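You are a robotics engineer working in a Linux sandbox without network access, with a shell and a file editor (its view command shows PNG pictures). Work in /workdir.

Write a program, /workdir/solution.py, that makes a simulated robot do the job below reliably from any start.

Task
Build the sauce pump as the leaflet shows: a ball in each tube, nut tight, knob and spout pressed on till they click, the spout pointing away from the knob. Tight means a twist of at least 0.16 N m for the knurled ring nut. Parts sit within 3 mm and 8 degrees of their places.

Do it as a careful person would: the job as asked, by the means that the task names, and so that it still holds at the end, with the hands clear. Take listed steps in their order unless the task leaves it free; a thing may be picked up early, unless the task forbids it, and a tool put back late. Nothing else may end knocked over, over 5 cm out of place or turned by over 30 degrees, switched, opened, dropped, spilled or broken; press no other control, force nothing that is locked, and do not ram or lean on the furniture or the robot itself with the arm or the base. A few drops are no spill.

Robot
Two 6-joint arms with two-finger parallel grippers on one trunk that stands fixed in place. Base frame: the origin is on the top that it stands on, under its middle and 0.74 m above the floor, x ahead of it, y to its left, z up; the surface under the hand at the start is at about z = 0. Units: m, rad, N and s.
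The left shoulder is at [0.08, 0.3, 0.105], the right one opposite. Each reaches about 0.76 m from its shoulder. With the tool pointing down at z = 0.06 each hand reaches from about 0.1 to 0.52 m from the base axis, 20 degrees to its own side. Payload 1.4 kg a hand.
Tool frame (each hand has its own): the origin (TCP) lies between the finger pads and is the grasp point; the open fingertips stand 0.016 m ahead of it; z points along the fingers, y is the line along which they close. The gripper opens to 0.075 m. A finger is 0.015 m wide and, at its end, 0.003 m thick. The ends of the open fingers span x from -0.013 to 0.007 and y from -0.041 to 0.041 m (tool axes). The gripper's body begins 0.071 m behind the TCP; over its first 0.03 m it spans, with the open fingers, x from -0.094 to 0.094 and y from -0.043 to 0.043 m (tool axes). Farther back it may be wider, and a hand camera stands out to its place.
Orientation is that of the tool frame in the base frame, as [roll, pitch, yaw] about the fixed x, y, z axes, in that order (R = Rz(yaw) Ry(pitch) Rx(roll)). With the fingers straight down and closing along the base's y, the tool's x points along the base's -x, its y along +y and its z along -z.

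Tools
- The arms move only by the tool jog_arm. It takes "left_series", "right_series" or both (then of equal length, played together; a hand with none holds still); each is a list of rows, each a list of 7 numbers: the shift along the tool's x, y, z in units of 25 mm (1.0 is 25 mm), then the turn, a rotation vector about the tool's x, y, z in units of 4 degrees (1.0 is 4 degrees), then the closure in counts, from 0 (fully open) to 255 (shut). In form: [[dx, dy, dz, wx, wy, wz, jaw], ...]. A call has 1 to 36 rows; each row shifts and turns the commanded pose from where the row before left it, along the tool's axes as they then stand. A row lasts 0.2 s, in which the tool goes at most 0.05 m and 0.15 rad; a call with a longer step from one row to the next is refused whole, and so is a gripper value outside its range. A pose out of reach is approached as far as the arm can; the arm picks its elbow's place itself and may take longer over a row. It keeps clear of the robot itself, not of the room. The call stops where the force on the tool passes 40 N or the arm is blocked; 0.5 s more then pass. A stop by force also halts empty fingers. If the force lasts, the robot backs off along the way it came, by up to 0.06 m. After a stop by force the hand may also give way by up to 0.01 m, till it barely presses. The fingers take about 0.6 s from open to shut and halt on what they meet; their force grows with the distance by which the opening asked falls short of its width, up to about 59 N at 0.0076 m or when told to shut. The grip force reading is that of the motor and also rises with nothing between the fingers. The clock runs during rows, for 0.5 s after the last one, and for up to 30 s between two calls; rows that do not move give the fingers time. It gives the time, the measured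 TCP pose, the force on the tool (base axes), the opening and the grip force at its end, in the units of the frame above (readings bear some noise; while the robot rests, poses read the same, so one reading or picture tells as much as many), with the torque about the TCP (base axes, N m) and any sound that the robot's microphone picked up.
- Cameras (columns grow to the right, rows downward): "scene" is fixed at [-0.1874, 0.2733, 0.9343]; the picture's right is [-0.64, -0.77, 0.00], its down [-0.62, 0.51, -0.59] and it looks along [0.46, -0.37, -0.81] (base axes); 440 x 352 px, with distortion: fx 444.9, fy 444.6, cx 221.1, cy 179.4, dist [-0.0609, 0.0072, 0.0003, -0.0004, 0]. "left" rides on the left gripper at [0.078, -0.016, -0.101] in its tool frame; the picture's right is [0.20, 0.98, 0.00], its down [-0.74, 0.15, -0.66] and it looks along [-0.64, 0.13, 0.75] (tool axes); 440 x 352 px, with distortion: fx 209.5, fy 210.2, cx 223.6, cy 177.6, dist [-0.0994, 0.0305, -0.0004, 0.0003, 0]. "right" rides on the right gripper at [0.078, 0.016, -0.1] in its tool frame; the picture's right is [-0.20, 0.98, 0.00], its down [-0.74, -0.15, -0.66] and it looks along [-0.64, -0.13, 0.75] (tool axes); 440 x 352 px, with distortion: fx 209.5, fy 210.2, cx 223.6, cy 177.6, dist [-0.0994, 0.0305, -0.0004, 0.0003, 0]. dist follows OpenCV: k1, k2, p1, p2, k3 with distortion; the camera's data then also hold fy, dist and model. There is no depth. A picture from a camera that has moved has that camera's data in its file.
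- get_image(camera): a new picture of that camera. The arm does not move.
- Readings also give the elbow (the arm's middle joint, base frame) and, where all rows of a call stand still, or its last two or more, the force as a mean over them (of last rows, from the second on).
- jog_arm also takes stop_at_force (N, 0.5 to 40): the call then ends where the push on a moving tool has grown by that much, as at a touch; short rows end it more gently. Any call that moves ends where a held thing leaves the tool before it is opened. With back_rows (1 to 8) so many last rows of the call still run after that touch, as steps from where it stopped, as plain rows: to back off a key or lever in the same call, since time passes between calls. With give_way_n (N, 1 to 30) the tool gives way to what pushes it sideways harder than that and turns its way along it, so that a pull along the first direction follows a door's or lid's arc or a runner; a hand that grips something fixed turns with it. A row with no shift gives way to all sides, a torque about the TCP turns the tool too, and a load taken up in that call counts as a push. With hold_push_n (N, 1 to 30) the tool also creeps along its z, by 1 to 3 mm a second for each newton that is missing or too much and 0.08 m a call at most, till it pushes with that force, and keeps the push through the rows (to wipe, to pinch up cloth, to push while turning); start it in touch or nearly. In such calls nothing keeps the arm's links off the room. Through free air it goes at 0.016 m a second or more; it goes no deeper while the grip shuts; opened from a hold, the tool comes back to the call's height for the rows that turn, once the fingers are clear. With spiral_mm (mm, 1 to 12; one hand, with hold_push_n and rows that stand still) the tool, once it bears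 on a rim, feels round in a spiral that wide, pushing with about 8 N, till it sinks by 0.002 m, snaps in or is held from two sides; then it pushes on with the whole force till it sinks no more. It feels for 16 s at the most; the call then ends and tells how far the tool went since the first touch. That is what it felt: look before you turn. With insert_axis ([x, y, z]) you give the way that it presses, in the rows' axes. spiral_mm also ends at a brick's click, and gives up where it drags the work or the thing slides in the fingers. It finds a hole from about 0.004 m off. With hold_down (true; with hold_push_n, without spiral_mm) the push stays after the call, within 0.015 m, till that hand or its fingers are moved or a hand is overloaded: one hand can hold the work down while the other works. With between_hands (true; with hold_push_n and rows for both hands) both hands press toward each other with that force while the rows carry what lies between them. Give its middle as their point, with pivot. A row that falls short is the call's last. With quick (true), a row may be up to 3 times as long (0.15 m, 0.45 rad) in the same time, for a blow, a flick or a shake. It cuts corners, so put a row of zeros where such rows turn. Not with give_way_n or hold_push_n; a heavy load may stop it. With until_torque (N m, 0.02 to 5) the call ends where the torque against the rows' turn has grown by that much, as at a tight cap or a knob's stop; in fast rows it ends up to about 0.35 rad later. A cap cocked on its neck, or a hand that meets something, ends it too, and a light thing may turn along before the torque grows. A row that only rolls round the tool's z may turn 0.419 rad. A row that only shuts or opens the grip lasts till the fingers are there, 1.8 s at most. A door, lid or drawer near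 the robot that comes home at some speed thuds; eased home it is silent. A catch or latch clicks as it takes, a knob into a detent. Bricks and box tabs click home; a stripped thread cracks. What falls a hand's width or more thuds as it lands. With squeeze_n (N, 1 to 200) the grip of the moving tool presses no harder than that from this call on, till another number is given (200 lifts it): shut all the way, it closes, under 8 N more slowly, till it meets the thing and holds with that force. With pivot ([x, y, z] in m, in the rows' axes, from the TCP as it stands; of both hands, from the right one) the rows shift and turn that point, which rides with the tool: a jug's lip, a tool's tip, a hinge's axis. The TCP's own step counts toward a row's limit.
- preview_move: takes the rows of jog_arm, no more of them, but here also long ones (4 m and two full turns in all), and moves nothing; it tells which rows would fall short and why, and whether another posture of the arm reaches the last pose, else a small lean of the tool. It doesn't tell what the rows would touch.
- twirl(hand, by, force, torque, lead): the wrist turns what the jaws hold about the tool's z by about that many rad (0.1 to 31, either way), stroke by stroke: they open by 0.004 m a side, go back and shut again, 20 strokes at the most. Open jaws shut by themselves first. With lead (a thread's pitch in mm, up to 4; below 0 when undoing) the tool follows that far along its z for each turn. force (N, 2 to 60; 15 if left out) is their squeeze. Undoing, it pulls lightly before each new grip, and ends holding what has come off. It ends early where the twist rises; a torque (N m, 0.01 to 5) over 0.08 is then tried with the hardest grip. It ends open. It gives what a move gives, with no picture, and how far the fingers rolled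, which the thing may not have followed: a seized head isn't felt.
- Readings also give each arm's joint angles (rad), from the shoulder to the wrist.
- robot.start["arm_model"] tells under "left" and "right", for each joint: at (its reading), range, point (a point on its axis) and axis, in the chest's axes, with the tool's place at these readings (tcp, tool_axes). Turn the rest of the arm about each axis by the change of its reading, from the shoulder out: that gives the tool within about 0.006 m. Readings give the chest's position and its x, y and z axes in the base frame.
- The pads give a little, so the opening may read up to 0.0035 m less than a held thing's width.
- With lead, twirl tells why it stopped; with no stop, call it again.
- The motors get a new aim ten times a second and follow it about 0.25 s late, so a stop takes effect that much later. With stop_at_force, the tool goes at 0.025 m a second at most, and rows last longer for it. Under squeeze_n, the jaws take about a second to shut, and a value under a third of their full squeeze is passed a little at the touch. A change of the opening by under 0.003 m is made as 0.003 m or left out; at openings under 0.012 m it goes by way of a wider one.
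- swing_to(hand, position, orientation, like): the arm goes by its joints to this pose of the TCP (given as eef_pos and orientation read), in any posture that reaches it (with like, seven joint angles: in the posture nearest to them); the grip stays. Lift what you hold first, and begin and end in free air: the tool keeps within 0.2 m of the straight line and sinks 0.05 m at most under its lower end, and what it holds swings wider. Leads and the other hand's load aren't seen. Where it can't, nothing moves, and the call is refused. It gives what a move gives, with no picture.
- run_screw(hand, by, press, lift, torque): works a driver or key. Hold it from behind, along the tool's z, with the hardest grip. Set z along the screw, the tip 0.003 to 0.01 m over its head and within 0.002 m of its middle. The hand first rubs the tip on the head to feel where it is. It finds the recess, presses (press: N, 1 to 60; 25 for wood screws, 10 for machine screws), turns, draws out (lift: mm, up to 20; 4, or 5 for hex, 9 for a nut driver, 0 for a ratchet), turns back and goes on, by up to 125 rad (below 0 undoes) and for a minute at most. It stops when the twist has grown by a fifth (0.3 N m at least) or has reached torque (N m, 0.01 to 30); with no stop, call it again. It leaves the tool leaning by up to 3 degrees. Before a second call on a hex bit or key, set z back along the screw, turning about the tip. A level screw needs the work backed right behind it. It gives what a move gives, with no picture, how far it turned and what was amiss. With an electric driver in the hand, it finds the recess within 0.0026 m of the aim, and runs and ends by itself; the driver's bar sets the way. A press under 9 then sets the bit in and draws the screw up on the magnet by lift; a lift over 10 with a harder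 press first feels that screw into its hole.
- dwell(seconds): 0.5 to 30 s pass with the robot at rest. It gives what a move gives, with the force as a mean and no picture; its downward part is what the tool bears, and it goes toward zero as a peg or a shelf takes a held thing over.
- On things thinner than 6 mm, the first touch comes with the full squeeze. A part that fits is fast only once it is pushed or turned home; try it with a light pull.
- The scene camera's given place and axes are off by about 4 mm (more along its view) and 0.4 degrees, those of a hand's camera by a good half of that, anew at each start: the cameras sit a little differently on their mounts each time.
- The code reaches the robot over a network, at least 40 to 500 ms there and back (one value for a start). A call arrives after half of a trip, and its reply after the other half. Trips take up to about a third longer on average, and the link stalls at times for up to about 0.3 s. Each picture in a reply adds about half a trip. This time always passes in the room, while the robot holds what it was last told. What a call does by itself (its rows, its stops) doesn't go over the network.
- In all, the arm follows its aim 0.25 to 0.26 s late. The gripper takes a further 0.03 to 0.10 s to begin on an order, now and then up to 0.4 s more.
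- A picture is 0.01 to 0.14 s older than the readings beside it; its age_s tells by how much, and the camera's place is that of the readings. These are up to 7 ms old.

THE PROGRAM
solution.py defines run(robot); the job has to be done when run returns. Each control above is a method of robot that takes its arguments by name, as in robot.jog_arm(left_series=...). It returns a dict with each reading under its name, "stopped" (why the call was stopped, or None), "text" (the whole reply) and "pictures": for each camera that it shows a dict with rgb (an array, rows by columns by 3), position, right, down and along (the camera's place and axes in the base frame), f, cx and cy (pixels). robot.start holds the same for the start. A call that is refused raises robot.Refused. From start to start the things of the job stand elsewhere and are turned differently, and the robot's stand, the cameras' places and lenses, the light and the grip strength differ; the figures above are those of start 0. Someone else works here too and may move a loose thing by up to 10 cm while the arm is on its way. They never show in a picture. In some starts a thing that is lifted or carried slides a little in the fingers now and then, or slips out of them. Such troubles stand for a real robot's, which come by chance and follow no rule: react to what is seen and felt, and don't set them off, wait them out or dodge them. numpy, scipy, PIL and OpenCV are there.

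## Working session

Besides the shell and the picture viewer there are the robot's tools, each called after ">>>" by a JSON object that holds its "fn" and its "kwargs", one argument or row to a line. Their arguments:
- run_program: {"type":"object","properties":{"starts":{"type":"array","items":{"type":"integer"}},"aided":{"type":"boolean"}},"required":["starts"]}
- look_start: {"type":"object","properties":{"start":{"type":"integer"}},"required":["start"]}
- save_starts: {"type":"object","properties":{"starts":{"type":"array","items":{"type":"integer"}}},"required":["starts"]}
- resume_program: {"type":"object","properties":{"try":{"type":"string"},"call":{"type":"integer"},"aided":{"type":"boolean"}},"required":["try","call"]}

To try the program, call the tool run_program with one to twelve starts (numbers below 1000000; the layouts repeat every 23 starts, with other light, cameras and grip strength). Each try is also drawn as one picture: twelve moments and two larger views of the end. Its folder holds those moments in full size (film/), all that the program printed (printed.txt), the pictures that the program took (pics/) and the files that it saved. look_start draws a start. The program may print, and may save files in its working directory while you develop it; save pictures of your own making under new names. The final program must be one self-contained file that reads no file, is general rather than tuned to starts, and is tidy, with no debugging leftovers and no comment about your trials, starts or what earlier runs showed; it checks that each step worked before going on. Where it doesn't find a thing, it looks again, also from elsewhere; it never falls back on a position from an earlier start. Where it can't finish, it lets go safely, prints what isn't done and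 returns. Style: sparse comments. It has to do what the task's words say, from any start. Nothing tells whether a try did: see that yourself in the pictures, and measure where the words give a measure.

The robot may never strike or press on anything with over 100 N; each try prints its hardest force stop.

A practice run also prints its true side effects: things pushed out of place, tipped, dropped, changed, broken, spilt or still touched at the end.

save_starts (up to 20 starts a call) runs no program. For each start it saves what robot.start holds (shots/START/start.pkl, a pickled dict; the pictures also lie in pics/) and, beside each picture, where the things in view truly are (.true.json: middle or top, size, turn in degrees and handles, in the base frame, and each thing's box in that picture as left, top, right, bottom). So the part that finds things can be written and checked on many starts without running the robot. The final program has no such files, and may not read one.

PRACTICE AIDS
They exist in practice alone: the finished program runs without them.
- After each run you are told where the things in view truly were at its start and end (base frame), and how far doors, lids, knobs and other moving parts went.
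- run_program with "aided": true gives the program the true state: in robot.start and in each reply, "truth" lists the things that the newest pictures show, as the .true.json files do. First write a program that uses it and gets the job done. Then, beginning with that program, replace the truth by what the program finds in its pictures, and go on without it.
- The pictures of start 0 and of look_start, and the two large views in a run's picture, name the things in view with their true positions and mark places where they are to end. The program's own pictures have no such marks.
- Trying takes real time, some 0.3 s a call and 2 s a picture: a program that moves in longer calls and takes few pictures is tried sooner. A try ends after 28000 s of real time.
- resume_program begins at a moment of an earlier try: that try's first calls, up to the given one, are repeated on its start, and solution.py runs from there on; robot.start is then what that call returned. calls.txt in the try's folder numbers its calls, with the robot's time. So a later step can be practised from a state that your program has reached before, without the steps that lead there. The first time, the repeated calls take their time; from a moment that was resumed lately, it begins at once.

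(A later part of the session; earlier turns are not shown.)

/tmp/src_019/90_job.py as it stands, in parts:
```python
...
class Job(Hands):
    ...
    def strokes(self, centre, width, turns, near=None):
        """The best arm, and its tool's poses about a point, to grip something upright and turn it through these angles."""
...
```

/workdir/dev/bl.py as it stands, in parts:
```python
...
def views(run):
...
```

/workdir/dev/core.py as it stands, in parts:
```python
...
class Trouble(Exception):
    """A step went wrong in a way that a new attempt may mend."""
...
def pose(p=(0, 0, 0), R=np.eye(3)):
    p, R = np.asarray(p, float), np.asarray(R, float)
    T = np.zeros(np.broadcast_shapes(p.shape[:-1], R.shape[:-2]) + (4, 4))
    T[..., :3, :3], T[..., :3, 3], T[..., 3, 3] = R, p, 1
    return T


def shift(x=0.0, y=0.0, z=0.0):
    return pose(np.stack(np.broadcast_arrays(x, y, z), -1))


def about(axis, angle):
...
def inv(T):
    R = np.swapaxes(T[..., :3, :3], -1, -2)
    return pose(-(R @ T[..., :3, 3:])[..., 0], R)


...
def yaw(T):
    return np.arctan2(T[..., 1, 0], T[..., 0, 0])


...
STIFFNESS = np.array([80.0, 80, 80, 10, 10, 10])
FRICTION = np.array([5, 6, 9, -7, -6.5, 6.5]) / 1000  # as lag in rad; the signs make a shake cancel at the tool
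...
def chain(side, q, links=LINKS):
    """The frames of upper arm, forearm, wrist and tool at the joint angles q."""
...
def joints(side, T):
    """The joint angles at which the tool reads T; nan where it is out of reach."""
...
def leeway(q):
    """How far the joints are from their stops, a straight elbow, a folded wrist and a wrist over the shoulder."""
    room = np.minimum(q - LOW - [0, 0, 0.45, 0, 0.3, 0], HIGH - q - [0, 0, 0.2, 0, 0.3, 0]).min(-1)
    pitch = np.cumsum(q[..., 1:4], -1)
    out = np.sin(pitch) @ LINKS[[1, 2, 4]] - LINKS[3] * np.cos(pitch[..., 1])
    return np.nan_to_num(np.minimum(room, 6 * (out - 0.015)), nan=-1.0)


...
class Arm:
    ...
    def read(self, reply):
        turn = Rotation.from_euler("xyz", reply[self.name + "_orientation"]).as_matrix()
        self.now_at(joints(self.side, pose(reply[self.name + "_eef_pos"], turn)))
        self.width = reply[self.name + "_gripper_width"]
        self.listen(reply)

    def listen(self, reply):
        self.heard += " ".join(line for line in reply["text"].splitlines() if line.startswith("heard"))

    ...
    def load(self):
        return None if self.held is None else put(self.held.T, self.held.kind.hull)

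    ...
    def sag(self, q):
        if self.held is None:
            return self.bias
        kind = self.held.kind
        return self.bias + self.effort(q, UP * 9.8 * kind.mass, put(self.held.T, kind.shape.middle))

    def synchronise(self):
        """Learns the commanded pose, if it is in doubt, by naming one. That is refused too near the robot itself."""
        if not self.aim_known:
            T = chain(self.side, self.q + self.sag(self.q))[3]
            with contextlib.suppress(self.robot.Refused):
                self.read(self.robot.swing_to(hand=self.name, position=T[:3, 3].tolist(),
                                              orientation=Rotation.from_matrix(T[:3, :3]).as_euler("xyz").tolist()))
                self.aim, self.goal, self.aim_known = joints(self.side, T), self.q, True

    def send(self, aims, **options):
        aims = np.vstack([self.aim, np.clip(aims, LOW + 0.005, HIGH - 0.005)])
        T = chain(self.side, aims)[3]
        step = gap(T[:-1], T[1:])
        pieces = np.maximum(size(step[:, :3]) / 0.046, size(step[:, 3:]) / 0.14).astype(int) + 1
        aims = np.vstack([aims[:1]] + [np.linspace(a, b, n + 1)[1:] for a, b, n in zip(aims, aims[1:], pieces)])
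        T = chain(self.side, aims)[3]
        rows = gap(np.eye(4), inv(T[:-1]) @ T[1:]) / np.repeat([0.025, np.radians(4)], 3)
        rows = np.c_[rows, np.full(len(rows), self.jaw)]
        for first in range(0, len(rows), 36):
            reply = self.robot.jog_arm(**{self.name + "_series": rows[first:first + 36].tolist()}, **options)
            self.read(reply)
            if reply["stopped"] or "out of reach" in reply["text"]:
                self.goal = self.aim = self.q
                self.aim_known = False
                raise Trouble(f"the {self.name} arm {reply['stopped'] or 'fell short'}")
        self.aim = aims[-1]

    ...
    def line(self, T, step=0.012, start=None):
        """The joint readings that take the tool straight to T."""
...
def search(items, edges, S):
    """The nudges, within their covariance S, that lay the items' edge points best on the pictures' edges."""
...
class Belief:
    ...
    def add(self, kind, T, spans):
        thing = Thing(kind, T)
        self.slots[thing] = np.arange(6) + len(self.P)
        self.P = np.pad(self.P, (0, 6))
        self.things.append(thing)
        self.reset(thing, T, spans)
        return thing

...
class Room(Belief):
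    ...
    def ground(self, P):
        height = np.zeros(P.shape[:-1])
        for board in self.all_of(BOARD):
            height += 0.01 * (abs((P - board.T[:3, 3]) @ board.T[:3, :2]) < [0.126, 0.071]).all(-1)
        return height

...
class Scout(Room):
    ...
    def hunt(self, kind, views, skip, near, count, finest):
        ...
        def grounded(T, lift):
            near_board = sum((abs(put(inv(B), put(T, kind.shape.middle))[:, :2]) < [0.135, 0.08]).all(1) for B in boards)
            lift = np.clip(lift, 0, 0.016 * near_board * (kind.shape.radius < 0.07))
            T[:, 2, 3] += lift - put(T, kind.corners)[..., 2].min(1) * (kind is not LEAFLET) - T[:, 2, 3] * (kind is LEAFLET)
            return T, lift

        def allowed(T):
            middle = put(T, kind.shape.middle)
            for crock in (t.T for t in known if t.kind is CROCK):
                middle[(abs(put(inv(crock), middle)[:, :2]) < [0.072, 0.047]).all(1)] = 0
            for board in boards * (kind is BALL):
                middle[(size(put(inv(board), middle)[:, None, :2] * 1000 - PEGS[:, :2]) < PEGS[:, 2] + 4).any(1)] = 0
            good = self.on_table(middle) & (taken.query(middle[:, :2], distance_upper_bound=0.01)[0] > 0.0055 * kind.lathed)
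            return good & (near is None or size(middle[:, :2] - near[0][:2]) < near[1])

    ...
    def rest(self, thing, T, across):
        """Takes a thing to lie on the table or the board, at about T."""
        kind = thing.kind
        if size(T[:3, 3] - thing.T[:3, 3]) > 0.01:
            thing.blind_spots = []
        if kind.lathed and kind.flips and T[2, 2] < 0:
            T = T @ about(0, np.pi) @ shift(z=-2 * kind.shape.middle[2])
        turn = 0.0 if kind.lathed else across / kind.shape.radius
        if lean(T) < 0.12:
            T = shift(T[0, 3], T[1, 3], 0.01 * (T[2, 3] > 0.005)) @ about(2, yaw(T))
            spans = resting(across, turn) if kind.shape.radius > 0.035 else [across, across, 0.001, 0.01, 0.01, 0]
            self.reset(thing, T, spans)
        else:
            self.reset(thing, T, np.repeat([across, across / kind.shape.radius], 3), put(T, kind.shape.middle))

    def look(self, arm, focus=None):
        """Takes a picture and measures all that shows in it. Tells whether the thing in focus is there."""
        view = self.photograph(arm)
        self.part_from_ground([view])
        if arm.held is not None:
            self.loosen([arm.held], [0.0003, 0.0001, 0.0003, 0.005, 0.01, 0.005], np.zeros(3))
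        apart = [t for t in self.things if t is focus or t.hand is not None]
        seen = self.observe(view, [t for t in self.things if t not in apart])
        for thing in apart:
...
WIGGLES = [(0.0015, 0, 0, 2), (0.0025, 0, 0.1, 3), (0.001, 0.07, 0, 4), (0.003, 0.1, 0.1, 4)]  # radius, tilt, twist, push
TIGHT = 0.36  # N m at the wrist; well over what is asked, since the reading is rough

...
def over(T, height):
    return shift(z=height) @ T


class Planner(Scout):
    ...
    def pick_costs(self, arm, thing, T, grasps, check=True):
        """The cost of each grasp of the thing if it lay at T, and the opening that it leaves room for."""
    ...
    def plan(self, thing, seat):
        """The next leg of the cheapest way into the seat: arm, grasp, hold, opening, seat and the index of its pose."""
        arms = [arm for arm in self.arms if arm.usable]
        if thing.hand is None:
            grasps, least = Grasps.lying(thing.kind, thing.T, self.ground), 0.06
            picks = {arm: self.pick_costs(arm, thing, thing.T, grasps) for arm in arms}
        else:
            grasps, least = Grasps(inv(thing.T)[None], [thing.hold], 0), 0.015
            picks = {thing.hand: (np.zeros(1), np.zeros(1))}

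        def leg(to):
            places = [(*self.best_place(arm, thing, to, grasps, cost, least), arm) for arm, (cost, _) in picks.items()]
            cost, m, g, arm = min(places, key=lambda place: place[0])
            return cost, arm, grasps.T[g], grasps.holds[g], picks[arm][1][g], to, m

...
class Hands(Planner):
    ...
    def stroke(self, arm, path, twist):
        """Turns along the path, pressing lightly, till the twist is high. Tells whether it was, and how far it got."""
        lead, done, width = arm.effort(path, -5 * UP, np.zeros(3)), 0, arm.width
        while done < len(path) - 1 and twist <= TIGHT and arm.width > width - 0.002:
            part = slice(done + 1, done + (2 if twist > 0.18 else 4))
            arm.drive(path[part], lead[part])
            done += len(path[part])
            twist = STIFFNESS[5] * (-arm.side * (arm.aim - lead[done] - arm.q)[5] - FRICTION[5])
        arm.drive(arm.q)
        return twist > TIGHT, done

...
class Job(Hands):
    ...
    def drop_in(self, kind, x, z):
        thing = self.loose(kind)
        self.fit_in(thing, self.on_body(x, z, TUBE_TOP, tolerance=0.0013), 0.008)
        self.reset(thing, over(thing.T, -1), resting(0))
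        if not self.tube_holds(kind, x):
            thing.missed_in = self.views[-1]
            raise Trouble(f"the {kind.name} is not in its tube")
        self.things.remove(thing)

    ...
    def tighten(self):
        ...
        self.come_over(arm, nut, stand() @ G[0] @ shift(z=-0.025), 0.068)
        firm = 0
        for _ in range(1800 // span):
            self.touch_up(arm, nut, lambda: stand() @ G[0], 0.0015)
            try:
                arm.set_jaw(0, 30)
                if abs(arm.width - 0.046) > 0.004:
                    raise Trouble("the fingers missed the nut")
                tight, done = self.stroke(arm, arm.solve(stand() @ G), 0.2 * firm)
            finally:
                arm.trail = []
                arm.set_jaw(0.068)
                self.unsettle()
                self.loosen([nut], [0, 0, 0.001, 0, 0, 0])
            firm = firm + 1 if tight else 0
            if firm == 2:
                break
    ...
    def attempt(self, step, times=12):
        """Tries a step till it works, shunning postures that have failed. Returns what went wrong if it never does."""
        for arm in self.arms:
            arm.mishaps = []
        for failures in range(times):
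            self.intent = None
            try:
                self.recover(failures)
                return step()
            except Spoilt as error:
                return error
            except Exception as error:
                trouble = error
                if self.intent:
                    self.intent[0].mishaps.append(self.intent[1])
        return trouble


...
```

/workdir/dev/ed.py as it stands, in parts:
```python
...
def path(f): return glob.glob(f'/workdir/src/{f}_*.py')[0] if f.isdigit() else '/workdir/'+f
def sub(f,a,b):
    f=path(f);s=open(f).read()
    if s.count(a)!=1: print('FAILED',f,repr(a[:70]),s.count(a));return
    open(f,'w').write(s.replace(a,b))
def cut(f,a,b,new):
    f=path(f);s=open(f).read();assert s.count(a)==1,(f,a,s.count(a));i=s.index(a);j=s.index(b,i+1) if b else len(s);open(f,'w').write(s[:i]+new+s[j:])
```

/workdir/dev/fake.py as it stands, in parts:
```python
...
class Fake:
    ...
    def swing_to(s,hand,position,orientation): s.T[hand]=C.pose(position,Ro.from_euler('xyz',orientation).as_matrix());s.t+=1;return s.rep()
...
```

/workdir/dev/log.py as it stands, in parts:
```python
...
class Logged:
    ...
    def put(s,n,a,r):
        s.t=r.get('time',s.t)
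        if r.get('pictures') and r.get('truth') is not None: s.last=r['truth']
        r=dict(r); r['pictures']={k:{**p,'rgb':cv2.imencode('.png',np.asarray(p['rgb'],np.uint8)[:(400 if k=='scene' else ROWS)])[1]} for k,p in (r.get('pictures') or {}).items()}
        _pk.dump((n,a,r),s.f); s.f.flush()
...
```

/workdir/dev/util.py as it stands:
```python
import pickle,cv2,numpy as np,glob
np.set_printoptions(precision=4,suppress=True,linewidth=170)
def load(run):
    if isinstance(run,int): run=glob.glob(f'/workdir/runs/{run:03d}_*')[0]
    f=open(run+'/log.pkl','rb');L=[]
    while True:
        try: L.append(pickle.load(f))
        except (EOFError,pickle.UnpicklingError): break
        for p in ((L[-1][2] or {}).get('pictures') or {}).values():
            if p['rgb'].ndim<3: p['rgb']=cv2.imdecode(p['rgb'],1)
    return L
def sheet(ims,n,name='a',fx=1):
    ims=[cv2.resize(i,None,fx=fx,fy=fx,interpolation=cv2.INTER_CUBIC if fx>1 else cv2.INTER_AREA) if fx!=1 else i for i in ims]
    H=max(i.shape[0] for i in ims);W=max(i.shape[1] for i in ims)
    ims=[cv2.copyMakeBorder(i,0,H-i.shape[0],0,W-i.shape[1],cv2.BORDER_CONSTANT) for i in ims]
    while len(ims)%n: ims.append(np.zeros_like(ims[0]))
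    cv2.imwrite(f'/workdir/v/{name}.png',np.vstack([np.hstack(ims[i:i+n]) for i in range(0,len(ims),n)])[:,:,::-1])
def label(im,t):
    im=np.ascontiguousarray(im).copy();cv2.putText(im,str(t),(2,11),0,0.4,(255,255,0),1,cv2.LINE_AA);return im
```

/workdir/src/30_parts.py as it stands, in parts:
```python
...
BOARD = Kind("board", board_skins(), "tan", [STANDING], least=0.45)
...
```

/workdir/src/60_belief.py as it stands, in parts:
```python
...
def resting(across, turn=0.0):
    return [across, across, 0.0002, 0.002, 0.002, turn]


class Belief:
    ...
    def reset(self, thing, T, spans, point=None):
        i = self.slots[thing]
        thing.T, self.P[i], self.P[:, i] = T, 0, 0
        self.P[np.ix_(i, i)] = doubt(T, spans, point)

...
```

```bash
cd /workdir; cat src/70_room.py; cat dev/nutraw.py dev/nutlog.py dev/pl.py dev/p_main.py dev/ed.py
```

```text
# ---------------------------------------------------------------- moving about

TRUNK = np.array([[0, 0, 0.01, 0.072], [0, 0, 0.05, 0.045]] + [[-0.03, y, 0.03, 0.06] for y in np.linspace(-0.24, 0.24, 9)]
                 + [[0.015 - 0.3 * z, 0, z, 0.028] for z in np.arange(0.08, 0.66, 0.03)]
                 + [[0.06, y + aside, 0.06 - 0.35 * abs(aside), 0.05] for y in (-0.3, 0.3) for aside in (-0.07, 0, 0.07)])
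PARKING = (-0.4, 0, 0.4, 0.8)
TALLEST = 0.135


class Room(Belief):
    """Plans moves that keep clear of the things, the furniture and the robot."""

    def all_of(self, kind):
        return [t for t in self.things if t.kind is kind]

    def before_wall(self, P):
        """How far the points are in front of the leaflet's prop, behind which nothing is known."""
        room = np.ones(P.shape[:-1])
        for leaflet in self.all_of(LEAFLET):
            room = 0.09 - (P - leaflet.T[:3, 3]) @ leaflet.T[:3, 1]
        return room

    def ground(self, P):
        height = np.zeros(P.shape[:-1])
        for board in self.all_of(BOARD):
            height += 0.01 * (abs((P - board.T[:3, 3]) @ board.T[:3, :2]) < [0.126, 0.071]).all(-1)
        return height

    def obstacles(self, arm, moved=None, parked=False):
        """A function that gives the clearance of the arm and its load at rows of joint readings.

        moved: other poses for some of the things, or None for those that are to be left out.
        parked: whether the other arm will have been parked by then.
        """
        poses = {t: t.T for t in self.things if t.hand is None} | (moved or {})
        points = [put(T, t.kind.points) for t, T in poses.items() if T is not None]
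        tree = cKDTree(np.vstack(points + [[[0, 0, -1]]]), balanced_tree=False)
        other = self.other(arm)
        posture = self.stance(other, PARKING[0]) if parked and other.usable and not other.parked else other.q
        spheres, sizes, n = other.balls(posture, other.width)
        robot = np.vstack([TRUNK, np.c_[spheres, np.maximum(sizes, 0.01) + 0.03][np.r_[:n:9, n:len(sizes)]]])
        robot_tree = cKDTree(robot[:, :3])

        def clearance(q, opening=None, load=None, floor=0.0, tips=0.0):
            """floor: a height to stay above. tips: how much nearer to the ground the fingers may come."""
            centres, radii, fingers = arm.balls(q, max(arm.width, arm.opening()) if opening is None else opening)
            is_finger = np.arange(len(radii)) < fingers
            radii = radii + 0.005 * ~is_finger + 0.002 * (is_finger & (radii > 0.006))
            upper_arm = size(centres[:, -7:, None] - centres[:, None, [0, fingers // 2, -19, -15]]).min(1)
            shoulder = size(centres[:, :-14] - centres[:, -7:-6]) - radii[:-14] - 0.05
            folded = np.minimum((upper_arm - [0.08, 0.08, 0.08, 0.1]).min(1), shoulder.min(1))
            height = centres[..., 2] - np.maximum(self.ground(centres) - tips * is_finger, np.c_[floor] - tips)
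            if load is not None:
                carried = put(arm.frames(q)[3], load)
                centres, radii = np.concatenate([carried, centres], 1), np.r_[np.full(len(load), 0.002), radii]
                height = np.c_[carried[..., 2] - 0.5 * np.c_[floor], height]
            room = np.minimum(tree.query(centres, distance_upper_bound=0.08)[0], self.before_wall(centres))
            far, i = robot_tree.query(centres[:, :-7], 2, distance_upper_bound=0.15)
            far = (far - np.r_[robot[:, 3], 0][i]).min(2) - 0.008
            room[:, :-7] = np.minimum(room[:, :-7], np.minimum(far, height[:, :-7]))
            return np.minimum((room - radii).min(1), folded)

        return clearance

    def route(self, arm, goal):
        """The corners of a short free way through random postures. Away from its ends it stays above all parts."""
        clearance, load = self.obstacles(arm), arm.load()
        nodes = ends = np.array([arm.goal, goal])
        at_ends, tools = clearance(ends, load=load) - 0.002, arm.frames(ends)[3]
        lowest = put(tools, np.zeros((1, 3)) if load is None else load)[..., 2].min(1)

        def margins(q):
            """The clearance at each of the joint readings, unless their nearness to an end excuses it."""
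            away = size((arm.frames(q)[3][:, None, :3, 3] - tools[:, :3, 3])[..., :2])
            room = clearance(q, load=load, floor=np.clip((lowest - 0.1 + 1.2 * away).min(1), 0, TALLEST - 0.01))
            room[room >= (at_ends + 0.15 * size((q[:, None] - ends) * SWEEP)).min(1)] = np.inf
            return np.where(leeway(q) > min(0.02, leeway(ends).min() - 0.01), room, -1)

        def least(a, b):
            q = np.linspace(a, b, int(size((b - a) * SWEEP) / 0.012) + 4)
            rough = margins(q[np.r_[2:len(q):7, -3]]).min()
            return rough if rough < 0.008 else margins(q).min()

        tested = {}
        for stray, margin in ((0, 0.018), (0.12, 0.018), (0.25, 0.015), (0.45, 0.012), (0.3, 0.009), (0.8, 0.009), (0.2, 0.004)):
            mix = np.clip(RANDOM.uniform(-0.4, 1.4, (90, 1)), 0, 1)
            q = ends[0] + mix * (ends[1] - ends[0]) + stray * RANDOM.normal([0, -0.9, 0, 0, 0, 0], 0.7, (90, 6))
            if not stray:
                leaned = ends[:, None] - np.outer([0.12, 0.25, 0.45], [0, 1, 0, -0.2, 0, 0])
                steps = np.array([0.03, 0.07, 0.12])
                backed = np.hstack([shift(z=steps) @ tools[:, None], tools[:, None] @ shift(z=-steps[:2])])
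                q = np.hstack([leaned, arm.solve(backed)]).reshape(-1, 6)
                q = q[np.isfinite(q).all(1)]
            nodes = np.vstack([nodes, q[margins(q) > margin][:18]])
            cost = size((nodes[:, None] - nodes) * SWEEP) + 0.03
            for (a, b), room in tested.items():
                cost[a, b] = cost[b, a] = cost[a, b] * (room > margin)
            for _ in range(130):
                before, way = dijkstra(cost, indices=0, return_predecessors=True)[1], [1]
                if before[1] < 0:
                    break
                while way[0]:
                    way.insert(0, before[way[0]])
                for a, b in sorted(zip(way, way[1:]), key=min):
                    if (a, b) not in tested:
                        tested[a, b] = least(nodes[a], nodes[b])
                    if tested[a, b] <= margin:
                        cost[a, b] = cost[b, a] = 0
                        break
                else:
                    return nodes[way]
        raise Trouble(f"the {arm.name} arm finds no free way")

    def travel(self, arm, goal, settle=False):
        arm.synchronise()
        corners, path = self.route(arm, goal), []
        speed = 1.0 if arm.held is None else 0.7
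        for a, b in zip(corners, corners[1:]):
            rows = int(max(size((b - a) * SWEEP) / 0.05, size(b - a) / 0.15) / speed) + 1
            t = np.linspace(0, 1, rows + 2)[1:]
            path.append(a + np.outer(t - np.sin(2 * np.pi * t) / 14, b - a))
        arm.parked, arm.bias = False, arm.bias / 2
        arm.trail = []
        try:
            arm.drive(np.vstack(path), settle=settle)
        finally:
            arm.trail = [arm.goal[None]]
        arm.synchronise()

    def park(self, arm):
        if arm.usable and not arm.parked:
            q = np.array([self.stance(arm, heading) for heading in PARKING])
            self.travel(arm, q[self.first_clear(arm, q, 0.03) or 0])
            arm.parked = True

    def outlooks(self, arm, targets, near, far, n=1500):
        """Random joint readings that put one of the targets into the clear part of the picture, and the cameras."""
        targets = targets[RANDOM.integers(len(targets), size=n)]
        heading = np.arctan2(targets[:, 1] - 0.3 * arm.side, targets[:, 0] - 0.06)
        a = RANDOM.uniform([-0.7, 1.6, -1, -2], [0.7, 3.3, 1, 2], (n, 4)).T
        camera = about(2, heading + a[0]) @ about(1, a[1]) @ about(0, a[2]) @ about(2, a[3]) @ arm.eye()
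        spot = unit(RANDOM.uniform([-0.3, -0.6, 1], [0.3, -0.35, 1], (n, 3))) * RANDOM.uniform(near, far, (n, 1))
        camera[:, :3, 3] = targets - (camera[:, :3, :3] @ spot[..., None])[..., 0]
        q = arm.solve(camera @ inv(arm.eye()), exact=False)
        good = leeway(q) > 0.06
        return q[good], camera[good]

    def first_clear(self, arm, q, margin, floor=0.0):
        """The index of the first of the joint readings that has this margin, with the other arm parked."""
        clearance = self.obstacles(arm, parked=True)
        for first in range(0, min(len(q), 200), 20):
            good = np.flatnonzero(clearance(q[first:first + 20], load=arm.load(), floor=floor) > margin)
            if len(good):
                return first + good[0]
        return None

    def stance(self, arm, heading, tilt=0.45, reach=0.2, height=0.25):
        """A posture with the hand drawn in over the arm's foot; a positive heading is toward the middle."""
        T = shift(0.06, 0.3 * arm.side) @ about(2, -arm.side * heading) @ shift(reach, 0, height) @ about(1, np.pi - tilt)
        return joints(arm.side, T)


from rp import *
import sys,re,os
def J(r,side): return joints(1. if side=='left' else -1.,pose(r[side+'_eef_pos'],Rotation.from_euler('xyz',r[side+'_orientation']).as_matrix()))
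for run in sys.argv[1:]:
    txt=open(f'/workdir/runs/{run}/dev.txt').read();a=int(re.search(r'(\d+) +[\d.]+ +[\d.]+ +==== STEP 8 ',txt)[1]);b=int(re.search(r'(\d+) +[\d.]+ +[\d.]+ +==== STEP 9 ',txt)[1])
    L=load('/workdir/runs/'+run);T={};line=[];print(run)
    for i,(n,k,r) in enumerate(L[:b]):
        if n=='swing_to': T[k['hand']]=pose(k['position'],Rotation.from_euler('xyz',k['orientation']).as_matrix())
        if n!='jog_arm': continue
        s='left' if 'left_series' in k else 'right';sd=1. if s=='left' else -1.
        rows=np.array(k[s+'_series'])
        for row in rows: T[s]=T[s]@nudge(np.eye(4),row[:6]*np.repeat([.025,np.radians(4)],3))
        if r['stopped']: T[s]=chain(sd,J(r,s))[3]
        if i<a: continue
        lag=joints(sd,T[s])-J(r,s)
        if rows[-1,6]==255: line.append(f"{-sd*lag[5]*1000:.0f}/{r[s+'_wrist_torque'][2]*100:.0f}")
        elif line: print('  ',' '.join(line));line=[]
from rp import *
import sys,re,os
for run in sys.argv[1:]:
    txt=open(f'/workdir/runs/{run}/dev.txt').read();m=re.search(r'(\d+) +[\d.]+ +[\d.]+ +==== STEP 8 ',txt);m2=re.search(r'(\d+) +[\d.]+ +[\d.]+ +==== STEP 9 ',txt)
    if not m2: continue
    L=load('/workdir/runs/'+run);out=[];last=None;tot=0;cy=None
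    for i in range(int(m[1]),int(m2[1])+1):
        tr={o['name']:o for o in L[i][2].get('truth') or []} if L[i][2].get('pictures') else {}
        o=tr.get('knurled ring nut')
        if o:
            if last is not None and abs((o['yaw']-last+180)%360-180)>.5:
                d=(o['yaw']-last+180)%360-180;tot+=d;out.append(f"{d:.0f}")
            last=o['yaw'];z=o['foot_top_z']
    st=re.findall(r'stroke \w+ \. ([\d.]+) += \((\w+) (\d+)',txt)
    print(run[4:],' '.join(out),'| total',round(tot),z,''.join(s[1][0]+(s[2] if s[1]=='True' else '') for s in st))
"""offline dry run of the job with the truth in place of pictures"""
from rp import *
from fake import Fake
import sys,time,traceback
class J(Job):
    def look(s,arm,focus=None): s.views.append(None);return True
    def sight(s,arm,t): s.views.append(None);return True
    def grip(s,arm,thing,G,hold):
        arm.jaw=255*(1-hold.width/OPEN);arm.width=hold.width;thing.lay,thing.hand,thing.hold,thing.contact,arm.held=thing.T,arm,hold,np.zeros(3),thing;thing.T=inv(G)
    def tube_holds(s,*a): return True
    def share(s,*a): return 1,1
    def refit(s,*a,**k): return False
    def hush(s): s.arms[0].heard=''
    def press(s,arm): s.arms[0].heard='snap'
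    def inspect(s,t): pass
    def stroke(s,arm,path,tw):
        s.ns=getattr(s,'ns',0)+1;arm.drive(path)
        if s.ns==2: s.one(NUT).T=over(s.one(NUT).T,-.009)
        return s.ns>1,len(path)-1
    def round_grip(s,thing,c,turn):
        arm,h,G=Job.round_grip(s,thing,c,turn);s.note.append(f"R{np.degrees(turn):.0f}"+(f"{arm.name[0]}{180-np.degrees(lean(G[0])):.0f}{'FP'[thing.kind.turning.index(h)]*h.flat}" if arm else 'x'));return arm,h,G
    def round_push(s,thing,c,turn):
        arm,G=Job.round_push(s,thing,c,turn);s.note.append(f"P{np.degrees(turn):.0f}"+(f"{arm.name[0]}{180-np.degrees(lean(G[0])):.0f}" if arm else 'x'));return arm,G
    def locate(s,*a): pass
    def way_to_drag(s,lid):
        arm,W=Job.way_to_drag(s,lid);s.note.append(f"D{arm.name[0]}{180-np.degrees(lean(W[0])):.0f}{put(inv(lid.T)@W[0],.016*UP).round(3)}{arm.solve(W[0]).round(2)}");return arm,W
    def has_hold(s,arm): return True
    def height(s,*a): return 0
    def touch_up(s,arm,thing,goal,tol): arm.drive(arm.line(goal()))
    def plan(s,thing,seat):
        r=Job.plan(s,thing,seat)
        if thing.hand is None: s.note.append(f"{r[0].name[0]}{180-np.degrees(lean(r[4].poses()[r[5]]@r[1])):.0f}"+('' if r[4] is seat else '~'))
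        return r
def setup(n):
    j=J(Fake(n));j.rim=ConvexHull([[-.05,-.8],[.75,-.8],[.75,.55],[-.05,.55]]).equations;j.note=[]
    for a in j.arms: a.first_view=View(j.robot.start['pictures'][a.name],a,[]);a.usable=True;a.errors[:]=0;a.sag=lambda q:0;a.drive=(lambda a:lambda path,*x,**k:(setattr(a,'goal',np.atleast_2d(path)[-1]),setattr(a,'q',a.goal)))(a);a.set_jaw=(lambda a:lambda o,s=None:(setattr(a,'width',o if s is None else .046),setattr(a,'jaw',255*(1-o/OPEN))))(a);a.aim_known=True
    tr=alltruth(n)
    try: tr=tr+[o for o in pickle.load(open('/workdir/dev/extra.pkl','rb'))[n%23] if not any(p['name']==o['name'] and size(np.subtract(p['centre'],o['centre']))<.004 for p in tr)]
    except Exception: pass
    for o in tr:
        k=KINDS.get(o['name'])
        if k is None: continue
        T=tpose(o)
        if k is BALL: T=shift(*o['centre'][:2],.01*(o['centre'][2]>.012))
        elif o['tilt']>3:
            R=about(2,np.radians(o['yaw']))@about(*((1,np.radians(o['tilt'])) if k is not SPOUT or o['tilt']<60 else (0,np.radians(o['tilt']))))
            T=shift(*(o['centre']-put(R,k.shape.middle)))@R;T=over(T,max(0,-put(T,k.corners)[:,2].min()))
        j.add(k,T,resting(.001))
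    if not j.all_of(LEAFLET): j.add(LEAFLET,shift(.637,-.093)@about(2,np.radians(-75)),resting(.001))
    return j
if __name__=='__main__':
  for n in map(int,sys.argv[1:]):
    j=setup(n);t0=time.time();out=[]
    for name,step in j.steps()[1:]:
        j.note=[]
        try: step()
        except Trouble as e:
            j.note.append('!'+str(e)[4:])
            for a in j.arms:
                if a.held: j.things.remove(a.held);a.held=None
                a.goal=a.q=j.stance(a,0);a.parked=True
        except (ValueError,IndexError) as e: j.note.append('?'+(str(e)[:30] if 'empty' not in str(e) else ''))
        out.append(name[:3]+':'+','.join(j.note))
    print(n,' '.join(out),round(time.time()-t0),flush=True)

class Over(BaseException): pass
def run(robot):
    job=start_dev(robot,RESUME[0] if RESUME else None);rec=Job.recover
    def guard(f):
        def g(*a):
            if _R.t>3600: raise Over
            try: return f(*a)
            except Exception as e:
                say('TROUBLE',e if isinstance(e,Trouble) else ''.join(_tb.format_exc().splitlines(True)[-9:]));dump(job,f'trouble{_R.n}.pkl');notes.append(f'{k}:{str(e)[4:44]}');raise
        return g
    Job.recover=guard(rec);notes=[]
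    try:
        for k,(name,step) in enumerate(job.steps()):
            if RESUME and k<RESUME[1]: continue
            dump(job,f'state{k}.pkl');say('==== STEP',k,name)
            if job.attempt(guard(step),8): print('failed',name);break
            say('truth',truth_line())
            if k==0: say('things',[t.kind.name+_nm(t.T) for t in job.things])
    except Over: print('over',name)
    print('cpu',round(_time.process_time()),'calls',_R.n,notes[:8])
import glob
def path(f): return glob.glob(f'/workdir/src/{f}_*.py')[0] if f.isdigit() else '/workdir/'+f
def sub(f,a,b):
    f=path(f);s=open(f).read()
    if s.count(a)!=1: print('FAILED',f,repr(a[:70]),s.count(a));return
    open(f,'w').write(s.replace(a,b))
def cut(f,a,b,new):
    f=path(f);s=open(f).read();assert s.count(a)==1,(f,a,s.count(a));i=s.index(a);j=s.index(b,i+1) if b else len(s);open(f,'w').write(s[:i]+new+s[j:])
```

```bash
cd /workdir; dev/py - <<'E' 2>&1 | head -120
from rp import *
import sys,re,os,glob
def J(r,side): return joints(1. if side=='left' else -1.,pose(r[side+'_eef_pos'],Rotation.from_euler('xyz',r[side+'_orientation']).as_matrix()))
for d in sorted(glob.glob('/workdir/runs/03[34]_*')):
    run=os.path.basename(d)
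    txt=open(d+'/dev.txt').read();a=re.search(r'(\d+) +[\d.]+ +[\d.]+ +==== STEP 8 ',txt);b=re.search(r'(\d+) +[\d.]+ +[\d.]+ +==== STEP 9 ',txt)
    if not b: continue
    a,b=int(a[1]),int(b[1])
    L=load(d);strokes=[];line=[]
    for i,(n,k,r) in enumerate(L[:b]):
        if n!='jog_arm' or i<a: continue
        s='left' if 'left_series' in k else 'right'
        rows=np.array(k[s+'_series'])
        if rows[-1,6]==255: line.append(r[s+'_wrist_torque'][2]);R=Rotation.from_euler('xyz',r[s+'_orientation']).as_matrix();side=s
        elif line: strokes.append(line);line=[]
    free=np.concatenate([s[1:-1] for s in strokes[:-3]])
    print(run[9:],int(run[9:])%23,side[0],f"tilt {np.degrees(np.arccos(-R[2,2])):.0f} n{len(strokes)} free {np.percentile(free,[5,50,100]).round(2)}",'|',' | '.join(' '.join(f'{100*x:.0f}' for x in s) for s in strokes[-3:]))
E
```

```text
201 17 r tilt 14 n14 free [0.06 0.09 0.15] | 0 5 7 5 28 -3 | 1 58 0 | -5 56 2
202 18 r tilt 13 n14 free [0.05 0.08 0.15] | -2 12 9 5 32 3 | 0 75 1 | 3 35 64 2
203 19 r tilt 12 n13 free [0.06 0.09 0.16] | 2 11 9 8 8 10 -5 | -3 8 9 6 25 -4 | 5 30 -4
204 20 r tilt 15 n14 free [0.06 0.1  0.13] | -2 10 13 11 32 -7 | 4 36 50 0 | -3 48 -5
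205 21 r tilt 9 n14 free [0.04 0.11 0.15] | -1 8 8 12 32 -1 | 3 41 25 44 3 | -4 69 6
206 22 r tilt 15 n13 free [0.04 0.11 0.16] | -3 11 7 7 9 8 8 12 13 -4 | 0 8 11 8 8 7 9 16 27 -4 | -5 31 -3
207 0 r tilt 14 n13 free [0.06 0.09 0.17] | 0 13 6 13 11 4 9 8 11 8 9 4 | -3 11 12 12 11 8 7 8 15 20 26 -3 | -2 35 1
208 1 r tilt 12 n14 free [0.05 0.08 0.15] | 2 10 8 8 22 0 | -2 45 0 | -3 25 64 0
209 2 l tilt 32 n14 free [0.06 0.1  0.19] | -1 8 6 15 34 1 | 3 51 5 | -1 45 0
212 5 r tilt 10 n14 free [0.07 0.1  0.14] | 1 8 4 10 27 -4 | 2 39 70 2 | -6 53 -2
213 6 r tilt 19 n13 free [0.05 0.1  0.17] | 2 9 8 11 8 13 11 17 4 14 6 6 11 1 | -3 5 8 -3 | -5 10 9 7 0
214 7 r tilt 14 n14 free [0.04 0.09 0.15] | 6 10 12 5 29 -3 | -3 59 -2 | 1 6 53 5
215 8 r tilt 15 n14 free [0.06 0.1  0.14] | -1 8 7 11 23 -1 | 2 59 4 | -4 33 24 61 -3
216 9 r tilt 11 n14 free [0.06 0.1  0.16] | -1 9 10 11 27 0 | 3 30 57 6 | 3 63 1
217 10 r tilt 15 n14 free [0.05 0.1  0.14] | 0 13 12 9 25 -3 | -1 38 55 -4 | -1 54 -1
218 11 r tilt 14 n14 free [0.04 0.08 0.13] | 1 9 9 9 25 -7 | -4 58 3 | 3 51 0
219 12 r tilt 15 n14 free [0.06 0.1  0.17] | -2 8 8 11 32 2 | 3 45 1 | 0 40 65 1
220 13 r tilt 16 n14 free [0.06 0.09 0.16] | 1 10 12 5 11 14 32 -1 | -1 38 -6 | -3 51 5
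221 14 r tilt 13 n14 free [0.05 0.08 0.14] | 4 9 5 10 30 -6 | -1 45 5 | -2 49 -2
222 15 r tilt 8 n15 free [0.06 0.1  0.37] | 1 41 22 50 -7 -14 | -1 47 -6 | -4 67 1
223 16 r tilt 15 n13 free [0.05 0.09 0.16] | -6 7 11 11 11 -3 | -7 8 8 9 27 1 | -2 29 2
```

```bash
cd /workdir; cat dev/lg.sh; awk '$1>=580 && $1<=600' runs/034_start212/dev.txt | cut -c1-190 | head -40; grep swing_to runs/034_start212/calls.txt | head -3; grep -B1 -A1 swing_to runs/034_start212/calls.txt | cut -c1-150| head -12; cat dev/fake.py; dev/py -c "
import pickle;s=pickle.load(open('/workdir/shots/1/start.pkl','rb'));print([k for k in s])" 2>&1 | tail -2
```

```text
#!/bin/bash
# lg.sh run [from-pattern] [width]
awk -v p="${2:-STEP 1}" '$0~p{f=1} f' /workdir/runs/$1/dev.txt | sed -E 's/ +/ /g; s/ = None//; s/\[ /[/g; s/ \]/]/g' | cut -d' ' -f2,5- | cut -c1-${3:-150}
 581 1140.9 144.8   reach T[ 325.8 -157.4  167.2]l112y-17 0.001 = None miss [ 0.3  0.5 -0. ] bias [ 13. -14.   0.  31.   9. -29.]
 582 1140.9 144.9   look right spout = True  leaf+93 boar+60 knob+72 lid+70 plun+46 nut+57 coll+42 coll+42 spou+70/0.2mm P59 held T[-17.3  -0.1  16.8]l112y-95
 585 1148.3 145.0   reach T[ 325.7 -157.5  167.2]l112y-17 0.001 = None miss [-0.1  0.4  0.3] bias [ 13. -10.  -1.  29.  12. -60.]
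 586 1148.3 145.1   look right spout = True  leaf+92 boar+59 knob+71 lid+68 plun+39 nut+60 coll+41 coll+41 spou+69/0.0mm P59 held T[-17.4  -0.1  16.8]l112y-95
 587 1150.9 145.2   reach T[ 325.6 -157.6  167.2]l112y-17 0.001 = None miss [0.4 0.2 0.2] bias [ 13. -10.  -1.  29.  12. -60.]
 588 1150.9 145.3   look right spout = True  leaf+92 boar+61 knob+73 lid+68 plun+44 nut+58 coll+41 coll+41 spou+71/0.1mm P59 held T[-17.4  -0.1  16.8]l112y-95
 588 1150.9 145.4   > sink right seat 10 0.009 0.003
 588 1150.9 145.4    height right seat 10 = 0.020
 589 1153.2 145.4    height right seat 10 = 0.013
 590 1155.8 145.4    wiggle right T[ 325.6 -157.6  158.4]l112y-17 0.002 0 0 2 = None
 590 1155.8 145.4    height right seat 10 = 0.004
 590 1155.8 145.4   sink right seat 10 0.009 0.003 = True
 590 1155.8 145.4   > sink right seat 10 0 0.006
 590 1155.8 145.4    height right seat 10 = 0.004
 591 1157.7 145.4    height right seat 10 = 0.001
 591 1157.7 145.4   sink right seat 10 0 0.006 = True
 591 1157.7 145.4  > release right 0.040
 592 1159.1 145.4   !! set_jaw the right arm fell short
 592 1159.1 145.4  TROUBLE the right arm fell short
 594 1163.1 147.2  plan spout seat = (right T[-2.2  0.  18.7]l172y180 . 0.050 seat 10) T[-2.2  0.  18.7]l172y180
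 594 1163.1 147.2  > pick right spout T[-2.2  0.  18.7]l172y180 . 0.050
 596 1172.2 148.8   look right spout = True  leaf+89 croc+33 lid+64 nut+48 coll+39 coll+39 spou+59/3.0mm P47
 597 1175.2 148.8   reach T[ 334.4 -165.5  164. ]l172y-91 0.002 = None miss [0.8 0.7 0.7] bias [ 2. -1. -0.  4.  2. -7.]
 598 1175.2 149.0   look right spout = True  leaf+85 lid+67 plun+42 nut+48 coll+36 coll+36 spou+58/0.3mm P51
 600 1180.5 149.0   reach T[ 334.3 -162.7  142. ]l173y-91 0.001 = None miss [ 0.  -0.4 -0.4] bias [ 0. -1. -5. -1.  2. -4.]
1 0.8 s swing_to
9 14.8 s swing_to
594 1163.1 s swing_to
1 0.8 s swing_to
2 4.2 s jog_arm
--
8 14.0 s jog_arm
9 14.8 s swing_to
10 17.8 s jog_arm
--
593 1162.3 s jog_arm
594 1163.1 s swing_to
595 1172.2 s jog_arm
"""kinematic stand-in for the robot, to catch errors before a real run"""
from util import *
import core as C, json
from scipy.spatial.transform import Rotation as Ro
class Fake:
    class Refused(Exception): pass
    def __init__(s,n):
        s.start=pickle.load(open(f'/workdir/shots/{n}/start.pkl','rb'));s.t=0;s.w={}
        D=[]
        for f in glob.glob(f'/workdir/shots/{n}/pics/*.true.json'):
            t=json.load(open(f));D+=t if isinstance(t,list) else t['things']
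        s.start['truth']=s.truth=D;s.T={};s.M={}
        for h in ('left','right'):
            s.T[h]=C.pose(s.start[h+'_eef_pos'],Ro.from_euler('xyz',s.start[h+'_orientation']).as_matrix());s.M[h]=C.inv(s.T[h])@C.seen_pose(s.start['pictures'][h]);s.w[h]=.075
    def rep(s):
        r=dict(stopped=None,text='',time=s.t,pictures={})
        for h,T in s.T.items(): r.update({h+'_eef_pos':T[:3,3].tolist(),h+'_orientation':Ro.from_matrix(T[:3,:3]).as_euler('xyz').tolist(),h+'_gripper_width':s.w[h]})
        return r
    def swing_to(s,hand,position,orientation): s.T[hand]=C.pose(position,Ro.from_euler('xyz',orientation).as_matrix());s.t+=1;return s.rep()
    def jog_arm(s,**k):
        for h in s.T:
            for r in k.get(h+'_series',[]):
                r=np.array(r);assert C.size(r[:3])<=2 and C.size(r[3:6])*np.radians(4)<=.15
                s.T[h]=s.T[h]@C.nudge(np.eye(4),r[:6]*np.repeat([.025,np.radians(4)],3));s.t+=.2;s.w[h]=.075*(1-r[6]/255)
        s.t+=.8;return s.rep()
    def get_image(s,camera):
        T=s.T[camera]@s.M[camera];s.t+=.4
        return dict(truth=s.truth,pictures={camera:{**s.start['pictures'][camera],'position':T[:3,3],'right':T[:3,0],'down':T[:3,1],'along':T[:3,2]}})
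if __name__=='__main__':
    import runpy,sys,os;os.chdir('/tmp');r=Fake(int(sys.argv[1]));runpy.run_path('/workdir/solution.py')['run'](r);print('time',r.t)
['stopped', 'text', 'time', 'left_eef_pos', 'left_orientation', 'left_ft_force', 'left_wrist_torque', 'left_gripper_width', 'left_gripper_force', 'left_joint angles', 'left_elbow', 'right_eef_pos', 'right_orientation', 'right_ft_force', 'right_wrist_torque', 'right_gripper_width', 'right_gripper_force', 'right_joint angles', 'right_elbow', 'chest position', 'chest axes', 'pictures', 'arm_model']
```

```bash
cd /workdir; dev/py - <<'E' 2>&1 | head -60
from rp import *
D=pickle.load(open('/workdir/dev/lag.pkl','rb'))
q=np.array([d[4] for d in D]);lag=np.array([d[5] for d in D]);side=np.array([d[3] for d in D]);runs=np.array([d[0] for d in D])
print(len(D),set(side))
for s in set(side):
  for sg in (-1,1):
    for lo,hi in ((0,.7),(.7,1.2),(1.2,1.9),(1.9,2.4),(2.4,3.2)):
        i=(side==s)&(q[:,4]>lo)&(q[:,4]<=hi)&(sg*q[:,5]>1.8)
        if i.any(): print(s,sg,lo,hi,i.sum(),len(set(runs[i])),'max q6',(sg*q[i,5]).max().round(3),'lag p50/max',(np.percentile(sg*lag[i,5],[50,100])*1000).round())
E
```

```text
17565 {np.float64(1.0), np.float64(-1.0)}
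1.0 -1 0.7 1.2 4 2 max q6 1.955 lag p50/max [6. 9.]
1.0 -1 1.2 1.9 43 14 max q6 1.992 lag p50/max [ 1. 15.]
1.0 -1 1.9 2.4 12 5 max q6 1.966 lag p50/max [ 2. 16.]
1.0 1 0.7 1.2 71 6 max q6 2.024 lag p50/max [ 1. 16.]
1.0 1 1.2 1.9 70 11 max q6 1.998 lag p50/max [ 3. 16.]
1.0 1 1.9 2.4 3 2 max q6 1.918 lag p50/max [3. 7.]
-1.0 -1 0.7 1.2 9 1 max q6 1.997 lag p50/max [0. 7.]
-1.0 -1 1.2 1.9 110 17 max q6 1.978 lag p50/max [-1. 25.]
-1.0 -1 1.9 2.4 85 10 max q6 1.975 lag p50/max [ 4. 15.]
-1.0 -1 2.4 3.2 16 2 max q6 1.939 lag p50/max [48. 90.]
-1.0 1 0 0.7 32 1 max q6 1.983 lag p50/max [28. 98.]
-1.0 1 0.7 1.2 77 14 max q6 2.037 lag p50/max [  5. 107.]
-1.0 1 1.2 1.9 124 18 max q6 1.994 lag p50/max [-1. 15.]
-1.0 1 1.9 2.4 15 2 max q6 1.967 lag p50/max [1. 7.]
```

```bash
cd /workdir; dev/py - <<'E' 2>&1 | head -70
from rp import *
D=pickle.load(open('/workdir/dev/lag.pkl','rb'))
q=np.array([d[4] for d in D]);lag=np.array([d[5] for d in D]);side=np.array([d[3] for d in D]);runs=np.array([d[0] for d in D]);step=np.array([d[2] for d in D])
sw=q[:,4]-np.pi/2
print('rows |swing|, cols q6*sign(swing); n/ runs / median of max wrist lag')
cols=[-2.1,-1.8,-1.5,-1.2,-.8,0,.8,1.2,1.5,1.8,2.1]
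print('      ',' '.join(f'{c:>11}' for c in cols[:-1]))
for lo,hi in ((.4,.6),(.6,.8),(.8,.9),(.9,1),(1,1.1),(1.1,1.3)):
    out=[]
    for a,b in zip(cols,cols[1:]):
        x=q[:,5]*np.sign(sw);i=(abs(sw)>lo)&(abs(sw)<=hi)&(x>a)&(x<=b)&(step!=8)
        out.append(f"{i.sum():3}/{len(set(runs[i])):2}/{np.median(abs(lag[i,3:]).max(1))*1000:3.0f}" if i.any() else '')
    print(f'{lo:4} ',' '.join(f'{o:>11}' for o in out))
i=np.flatnonzero((abs(lag[:,5])>.045)&(step!=8))
seen=set()
for k in i:
    if (runs[k],step[k]) in seen: continue
    seen.add((runs[k],step[k]));print(runs[k],D[k][1],step[k],side[k],q[k].round(2),(lag[k]*1000).round(),np.round(D[k][6],2))
E
```

```text
rows |swing|, cols q6*sign(swing); n/ runs / median of max wrist lag
              -2.1        -1.8        -1.5        -1.2        -0.8           0         0.8         1.2         1.5         1.8
 0.4   114/18/ 12   96/27/ 11   75/20/ 10   82/25/ 11   64/20/  8  128/13/ 18  117/ 8/ 11   45/ 9/  8   82/14/ 12   20/ 6/ 12
 0.6    49/ 7/ 16   51/12/ 15   29/10/ 11   12/ 8/ 11   13/ 8/ 13   34/ 7/ 12   16/ 4/  6    3/ 2/ 10   27/ 4/  6            
 0.8    89/ 1/ 31    4/ 3/ 22   13/ 3/ 12    6/ 5/ 14    3/ 2/  9   36/ 4/ 14               12/ 1/ 28   12/ 1/ 20            
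 0.9     1/ 1/  0   13/ 2/ 23    5/ 2/ 23   10/ 5/ 36    1/ 1/ 24    7/ 2/ 41                                                
   1     3/ 1/ 46   24/ 2/ 17   25/ 2/ 23   21/ 3/ 21    3/ 2/ 13   43/ 3/ 13                                                
 1.1    12/ 1/ 53                            1/ 1/ 15    2/ 1/ 22   21/ 4/ 15    3/ 3/ 20                                    
026_start41 633 13 -1.0 [-0.46 -0.17  2.37  1.51  0.63  0.92] [-34. -12.  17.  23.  22. -47.] [-0.02 -0.09 -0.06]
026_start59 714 14 -1.0 [ 0.39 -1.03  2.01  1.39  1.35  1.72] [ 85.  -5. -29.  18.  65.  75.] [ 0.02 -0.08  0.05]
026_start62 605 13 -1.0 [-0.35 -1.12  2.46  1.49  0.69  1.87] [ 49. -21.  10. -56.  -3.  91.] [-0.11  0.06 -0.03]
030_start25 30 0 -1.0 [-0.28 -0.36  1.63  1.45  1.26 -0.14] [-128.  -22.   -4.   -0.  315.  143.] [-2.61  0.57  2.04]
030_start25 40 1 -1.0 [-0.28 -0.37  1.63  1.45  1.26 -0.14] [-122.  -11.   -9.    1.  312.  138.] [-1.99  0.49  1.96]
034_start212 576 13 -1.0 [ 1.1  -0.29  2.46  0.46  2.64 -1.94] [ 22.   3.   8.  14.  38. -46.] [ 0.4   0.02 -0.2 ]
034_start213 748 14 -1.0 [ 0.69 -0.54  1.98  1.36  1.67  1.18] [ 49. -11.  31. -21.  20.  48.] [0.04 0.03 0.12]
```

```bash
cd /workdir; dev/py - <<'E'
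from ed import *
sub('40','''    pitch = np.cumsum(q[..., 1:4], -1)
''','''    room = np.minimum(room, 2.68 - abs(q[..., 4] - np.pi / 2 - q[..., 5]))
    pitch = np.cumsum(q[..., 1:4], -1)
''')
sub('40','''        self.width = reply[self.name + "_gripper_width"]
        self.listen(reply)
''','''        self.width, self.twist = reply[self.name + "_gripper_width"], reply[self.name + "_wrist_torque"][2]
        self.posture = list(reply[self.name + "_joint angles"])
        self.listen(reply)
''')
cut('40','        if not self.aim_known:\n','    def send(','''        if not self.aim_known:
            self.bias = np.zeros(6)
            T = chain(self.side, self.q + self.sag(self.q))[3]
            angles = Rotation.from_matrix(T[:3, :3]).as_euler("xyz").tolist()
            with contextlib.suppress(self.robot.Refused):
                self.read(self.robot.swing_to(hand=self.name, position=T[:3, 3].tolist(), orientation=angles, like=self.posture))
                self.aim, self.goal, self.aim_known = joints(self.side, T), self.q, True

''')
sub('40','''            if reply["stopped"] or "out of reach" in reply["text"]:
''','''            if reply["stopped"] or ("out of reach" in reply["text"] and abs(step).max() > 1e-6):
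''')
sub('70','''        arm.synchronise()
        corners, path''','''        arm.aim_known &= abs(arm.bias).max() < 0.025
        arm.synchronise()
        corners, path''')
sub('90','''            arm.mishaps = []
''','''            arm.mishaps, arm.aim_known = [], False
''')
sub('85','TIGHT = 0.36 ','TIGHT = 0.42 ')
sub('85','(2 if twist > 0.18 else 4)','(2 if twist > 0.2 else 4)')
sub('85','''            done += len(path[part])
            twist = STIFFNESS[5] * (-arm.side * (arm.aim - lead[done] - arm.q)[5] - FRICTION[5])
''','''            done, twist = done + len(path[part]), arm.twist
''')
sub('90','0.2 * firm)','0.3 * firm)')
sub('80','''            near_board = sum((abs(put(inv(B), put(T, kind.shape.middle))[:, :2]) < [0.135, 0.08]).all(1) for B in boards)
            lift = np.clip(lift, 0, 0.016 * near_board * (kind.shape.radius < 0.07))
''','''            middle = put(T, kind.shape.middle)
            inside = sum(([0.12, 0.065] - abs(put(inv(B), middle)[:, :2])).min(1) for B in boards) - (not boards)
            lift = np.clip(lift, 0.01 * (inside > kind.shape.radius), 0.016 * (inside > -0.015) * (kind.shape.radius < 0.07))
''')
sub('80','''            T = shift(T[0, 3], T[1, 3], 0.01 * (T[2, 3] > 0.005)) @ about(2, yaw(T))
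''','''            raised = kind is not BOARD and (T[2, 3] > 0.005 or self.ground(T[:3, 3], -0.004) > 0)
            T = shift(T[0, 3], T[1, 3], 0.01 * raised) @ about(2, yaw(T))
''')
sub('70','''    def ground(self, P):''','''    def ground(self, P, margin=0.006):''')
sub('70','''< [0.126, 0.071]).all(-1)''','''< np.add([0.12, 0.065], margin)).all(-1)''')
sub('85','''            picks = {arm: self.pick_costs(arm, thing, thing.T, grasps) for arm in arms}
''','''            if not len(grasps.T):
                self.lose(thing)
                raise Trouble(f"the {thing.kind.name} cannot lie as it seems to")
            picks = {arm: self.pick_costs(arm, thing, thing.T, grasps) for arm in arms}
''')
sub('80','''    def look(self, arm, focus=None):''','''    def lose(self, thing):
        """Takes a thing off the table in mind, to be hunted for near where it was."""
        self.reset(thing, shift(*thing.T[:2, 3], -1), resting(0))
        thing.missed_in = self.views[-1]

    def look(self, arm, focus=None):''')
sub('90','''        self.reset(thing, over(thing.T, -1), resting(0))
        if not self.tube_holds''','''        self.lose(thing)
        if not self.tube_holds''') if 0 else None
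E
grep -n "BOARD" src/30_parts.py; grep -n "def miss" -A12 src/60_belief.py; cat dev/log.py | head -90
```

```text
92:BOARD = Kind("board", board_skins(), "tan", [STANDING], least=0.45)

import pickle as _pk, time as _time, traceback as _tb, os as _os
np.set_printoptions(precision=3,suppress=True,linewidth=200)
class Logged:
    def __init__(s,robot):
        s.r=robot; s.start=robot.start; s.Refused=robot.Refused; s.f=open('log.pkl','wb'); s.n=0; s.t=0; s.truth={}; s.put('start',{},robot.start)
    def put(s,n,a,r):
        s.t=r.get('time',s.t)
        if r.get('pictures') and r.get('truth') is not None: s.last=r['truth']
        r=dict(r); r['pictures']={k:{**p,'rgb':cv2.imencode('.png',np.asarray(p['rgb'],np.uint8)[:(400 if k=='scene' else ROWS)])[1]} for k,p in (r.get('pictures') or {}).items()}
        _pk.dump((n,a,r),s.f); s.f.flush()
    def __getattr__(s,n):
        def f(**a):
            r=getattr(s.r,n)(**a); s.n+=1; s.put(n,a,r); return r
        return f
KINDS={'sauce crock':CROCK,'pump body':BODY,'plunger':PLUNGER,'pump lid':LID,'knurled ring nut':NUT,'portion collar':COLLAR,'pump knob':KNOB,'valve ball':BALL,'parts board':BOARD,'leaflet':LEAFLET,'pump spring':SPRING,'pump spout':SPOUT}
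def tpose(o): return shift(*o['centre'][:2],o['foot_top_z'][0])@about(2,np.radians(o['yaw']))
def _named():
    D={k:v for k,v in globals().items() if isinstance(v,(type,Kind,Shape))}
    for k,v in list(D.items()):
        if isinstance(v,Kind):
            D[k+'.shape']=v.shape
            for i,h in enumerate([*v.holds,*v.turning]): D[f'{k}.h{i}']=h
    for k in ('FINGERS','STOUT_FINGERS'):
        for i,h in enumerate(globals()[k]): D[f'{k}{i}']=h
    return D
def dump(job,path):
    ids={id(v):k for k,v in _named().items() if not(isinstance(v,type) and v.__module__!=Kind.__module__)};ids[id(job.robot)]='robot'
    class P(_pk.Pickler):
        def persistent_id(s,o): return ids.get(id(o))
    views,job.views=job.views,job.views[-2:]
    with open(path,'wb') as f: P(f).dump(job)
    job.views=views
def undump(path,robot):
    D=_named();D['robot']=robot
    class U(_pk.Unpickler):
        def persistent_load(s,k): return D[k]
    return U(open(path,'rb')).load()
```

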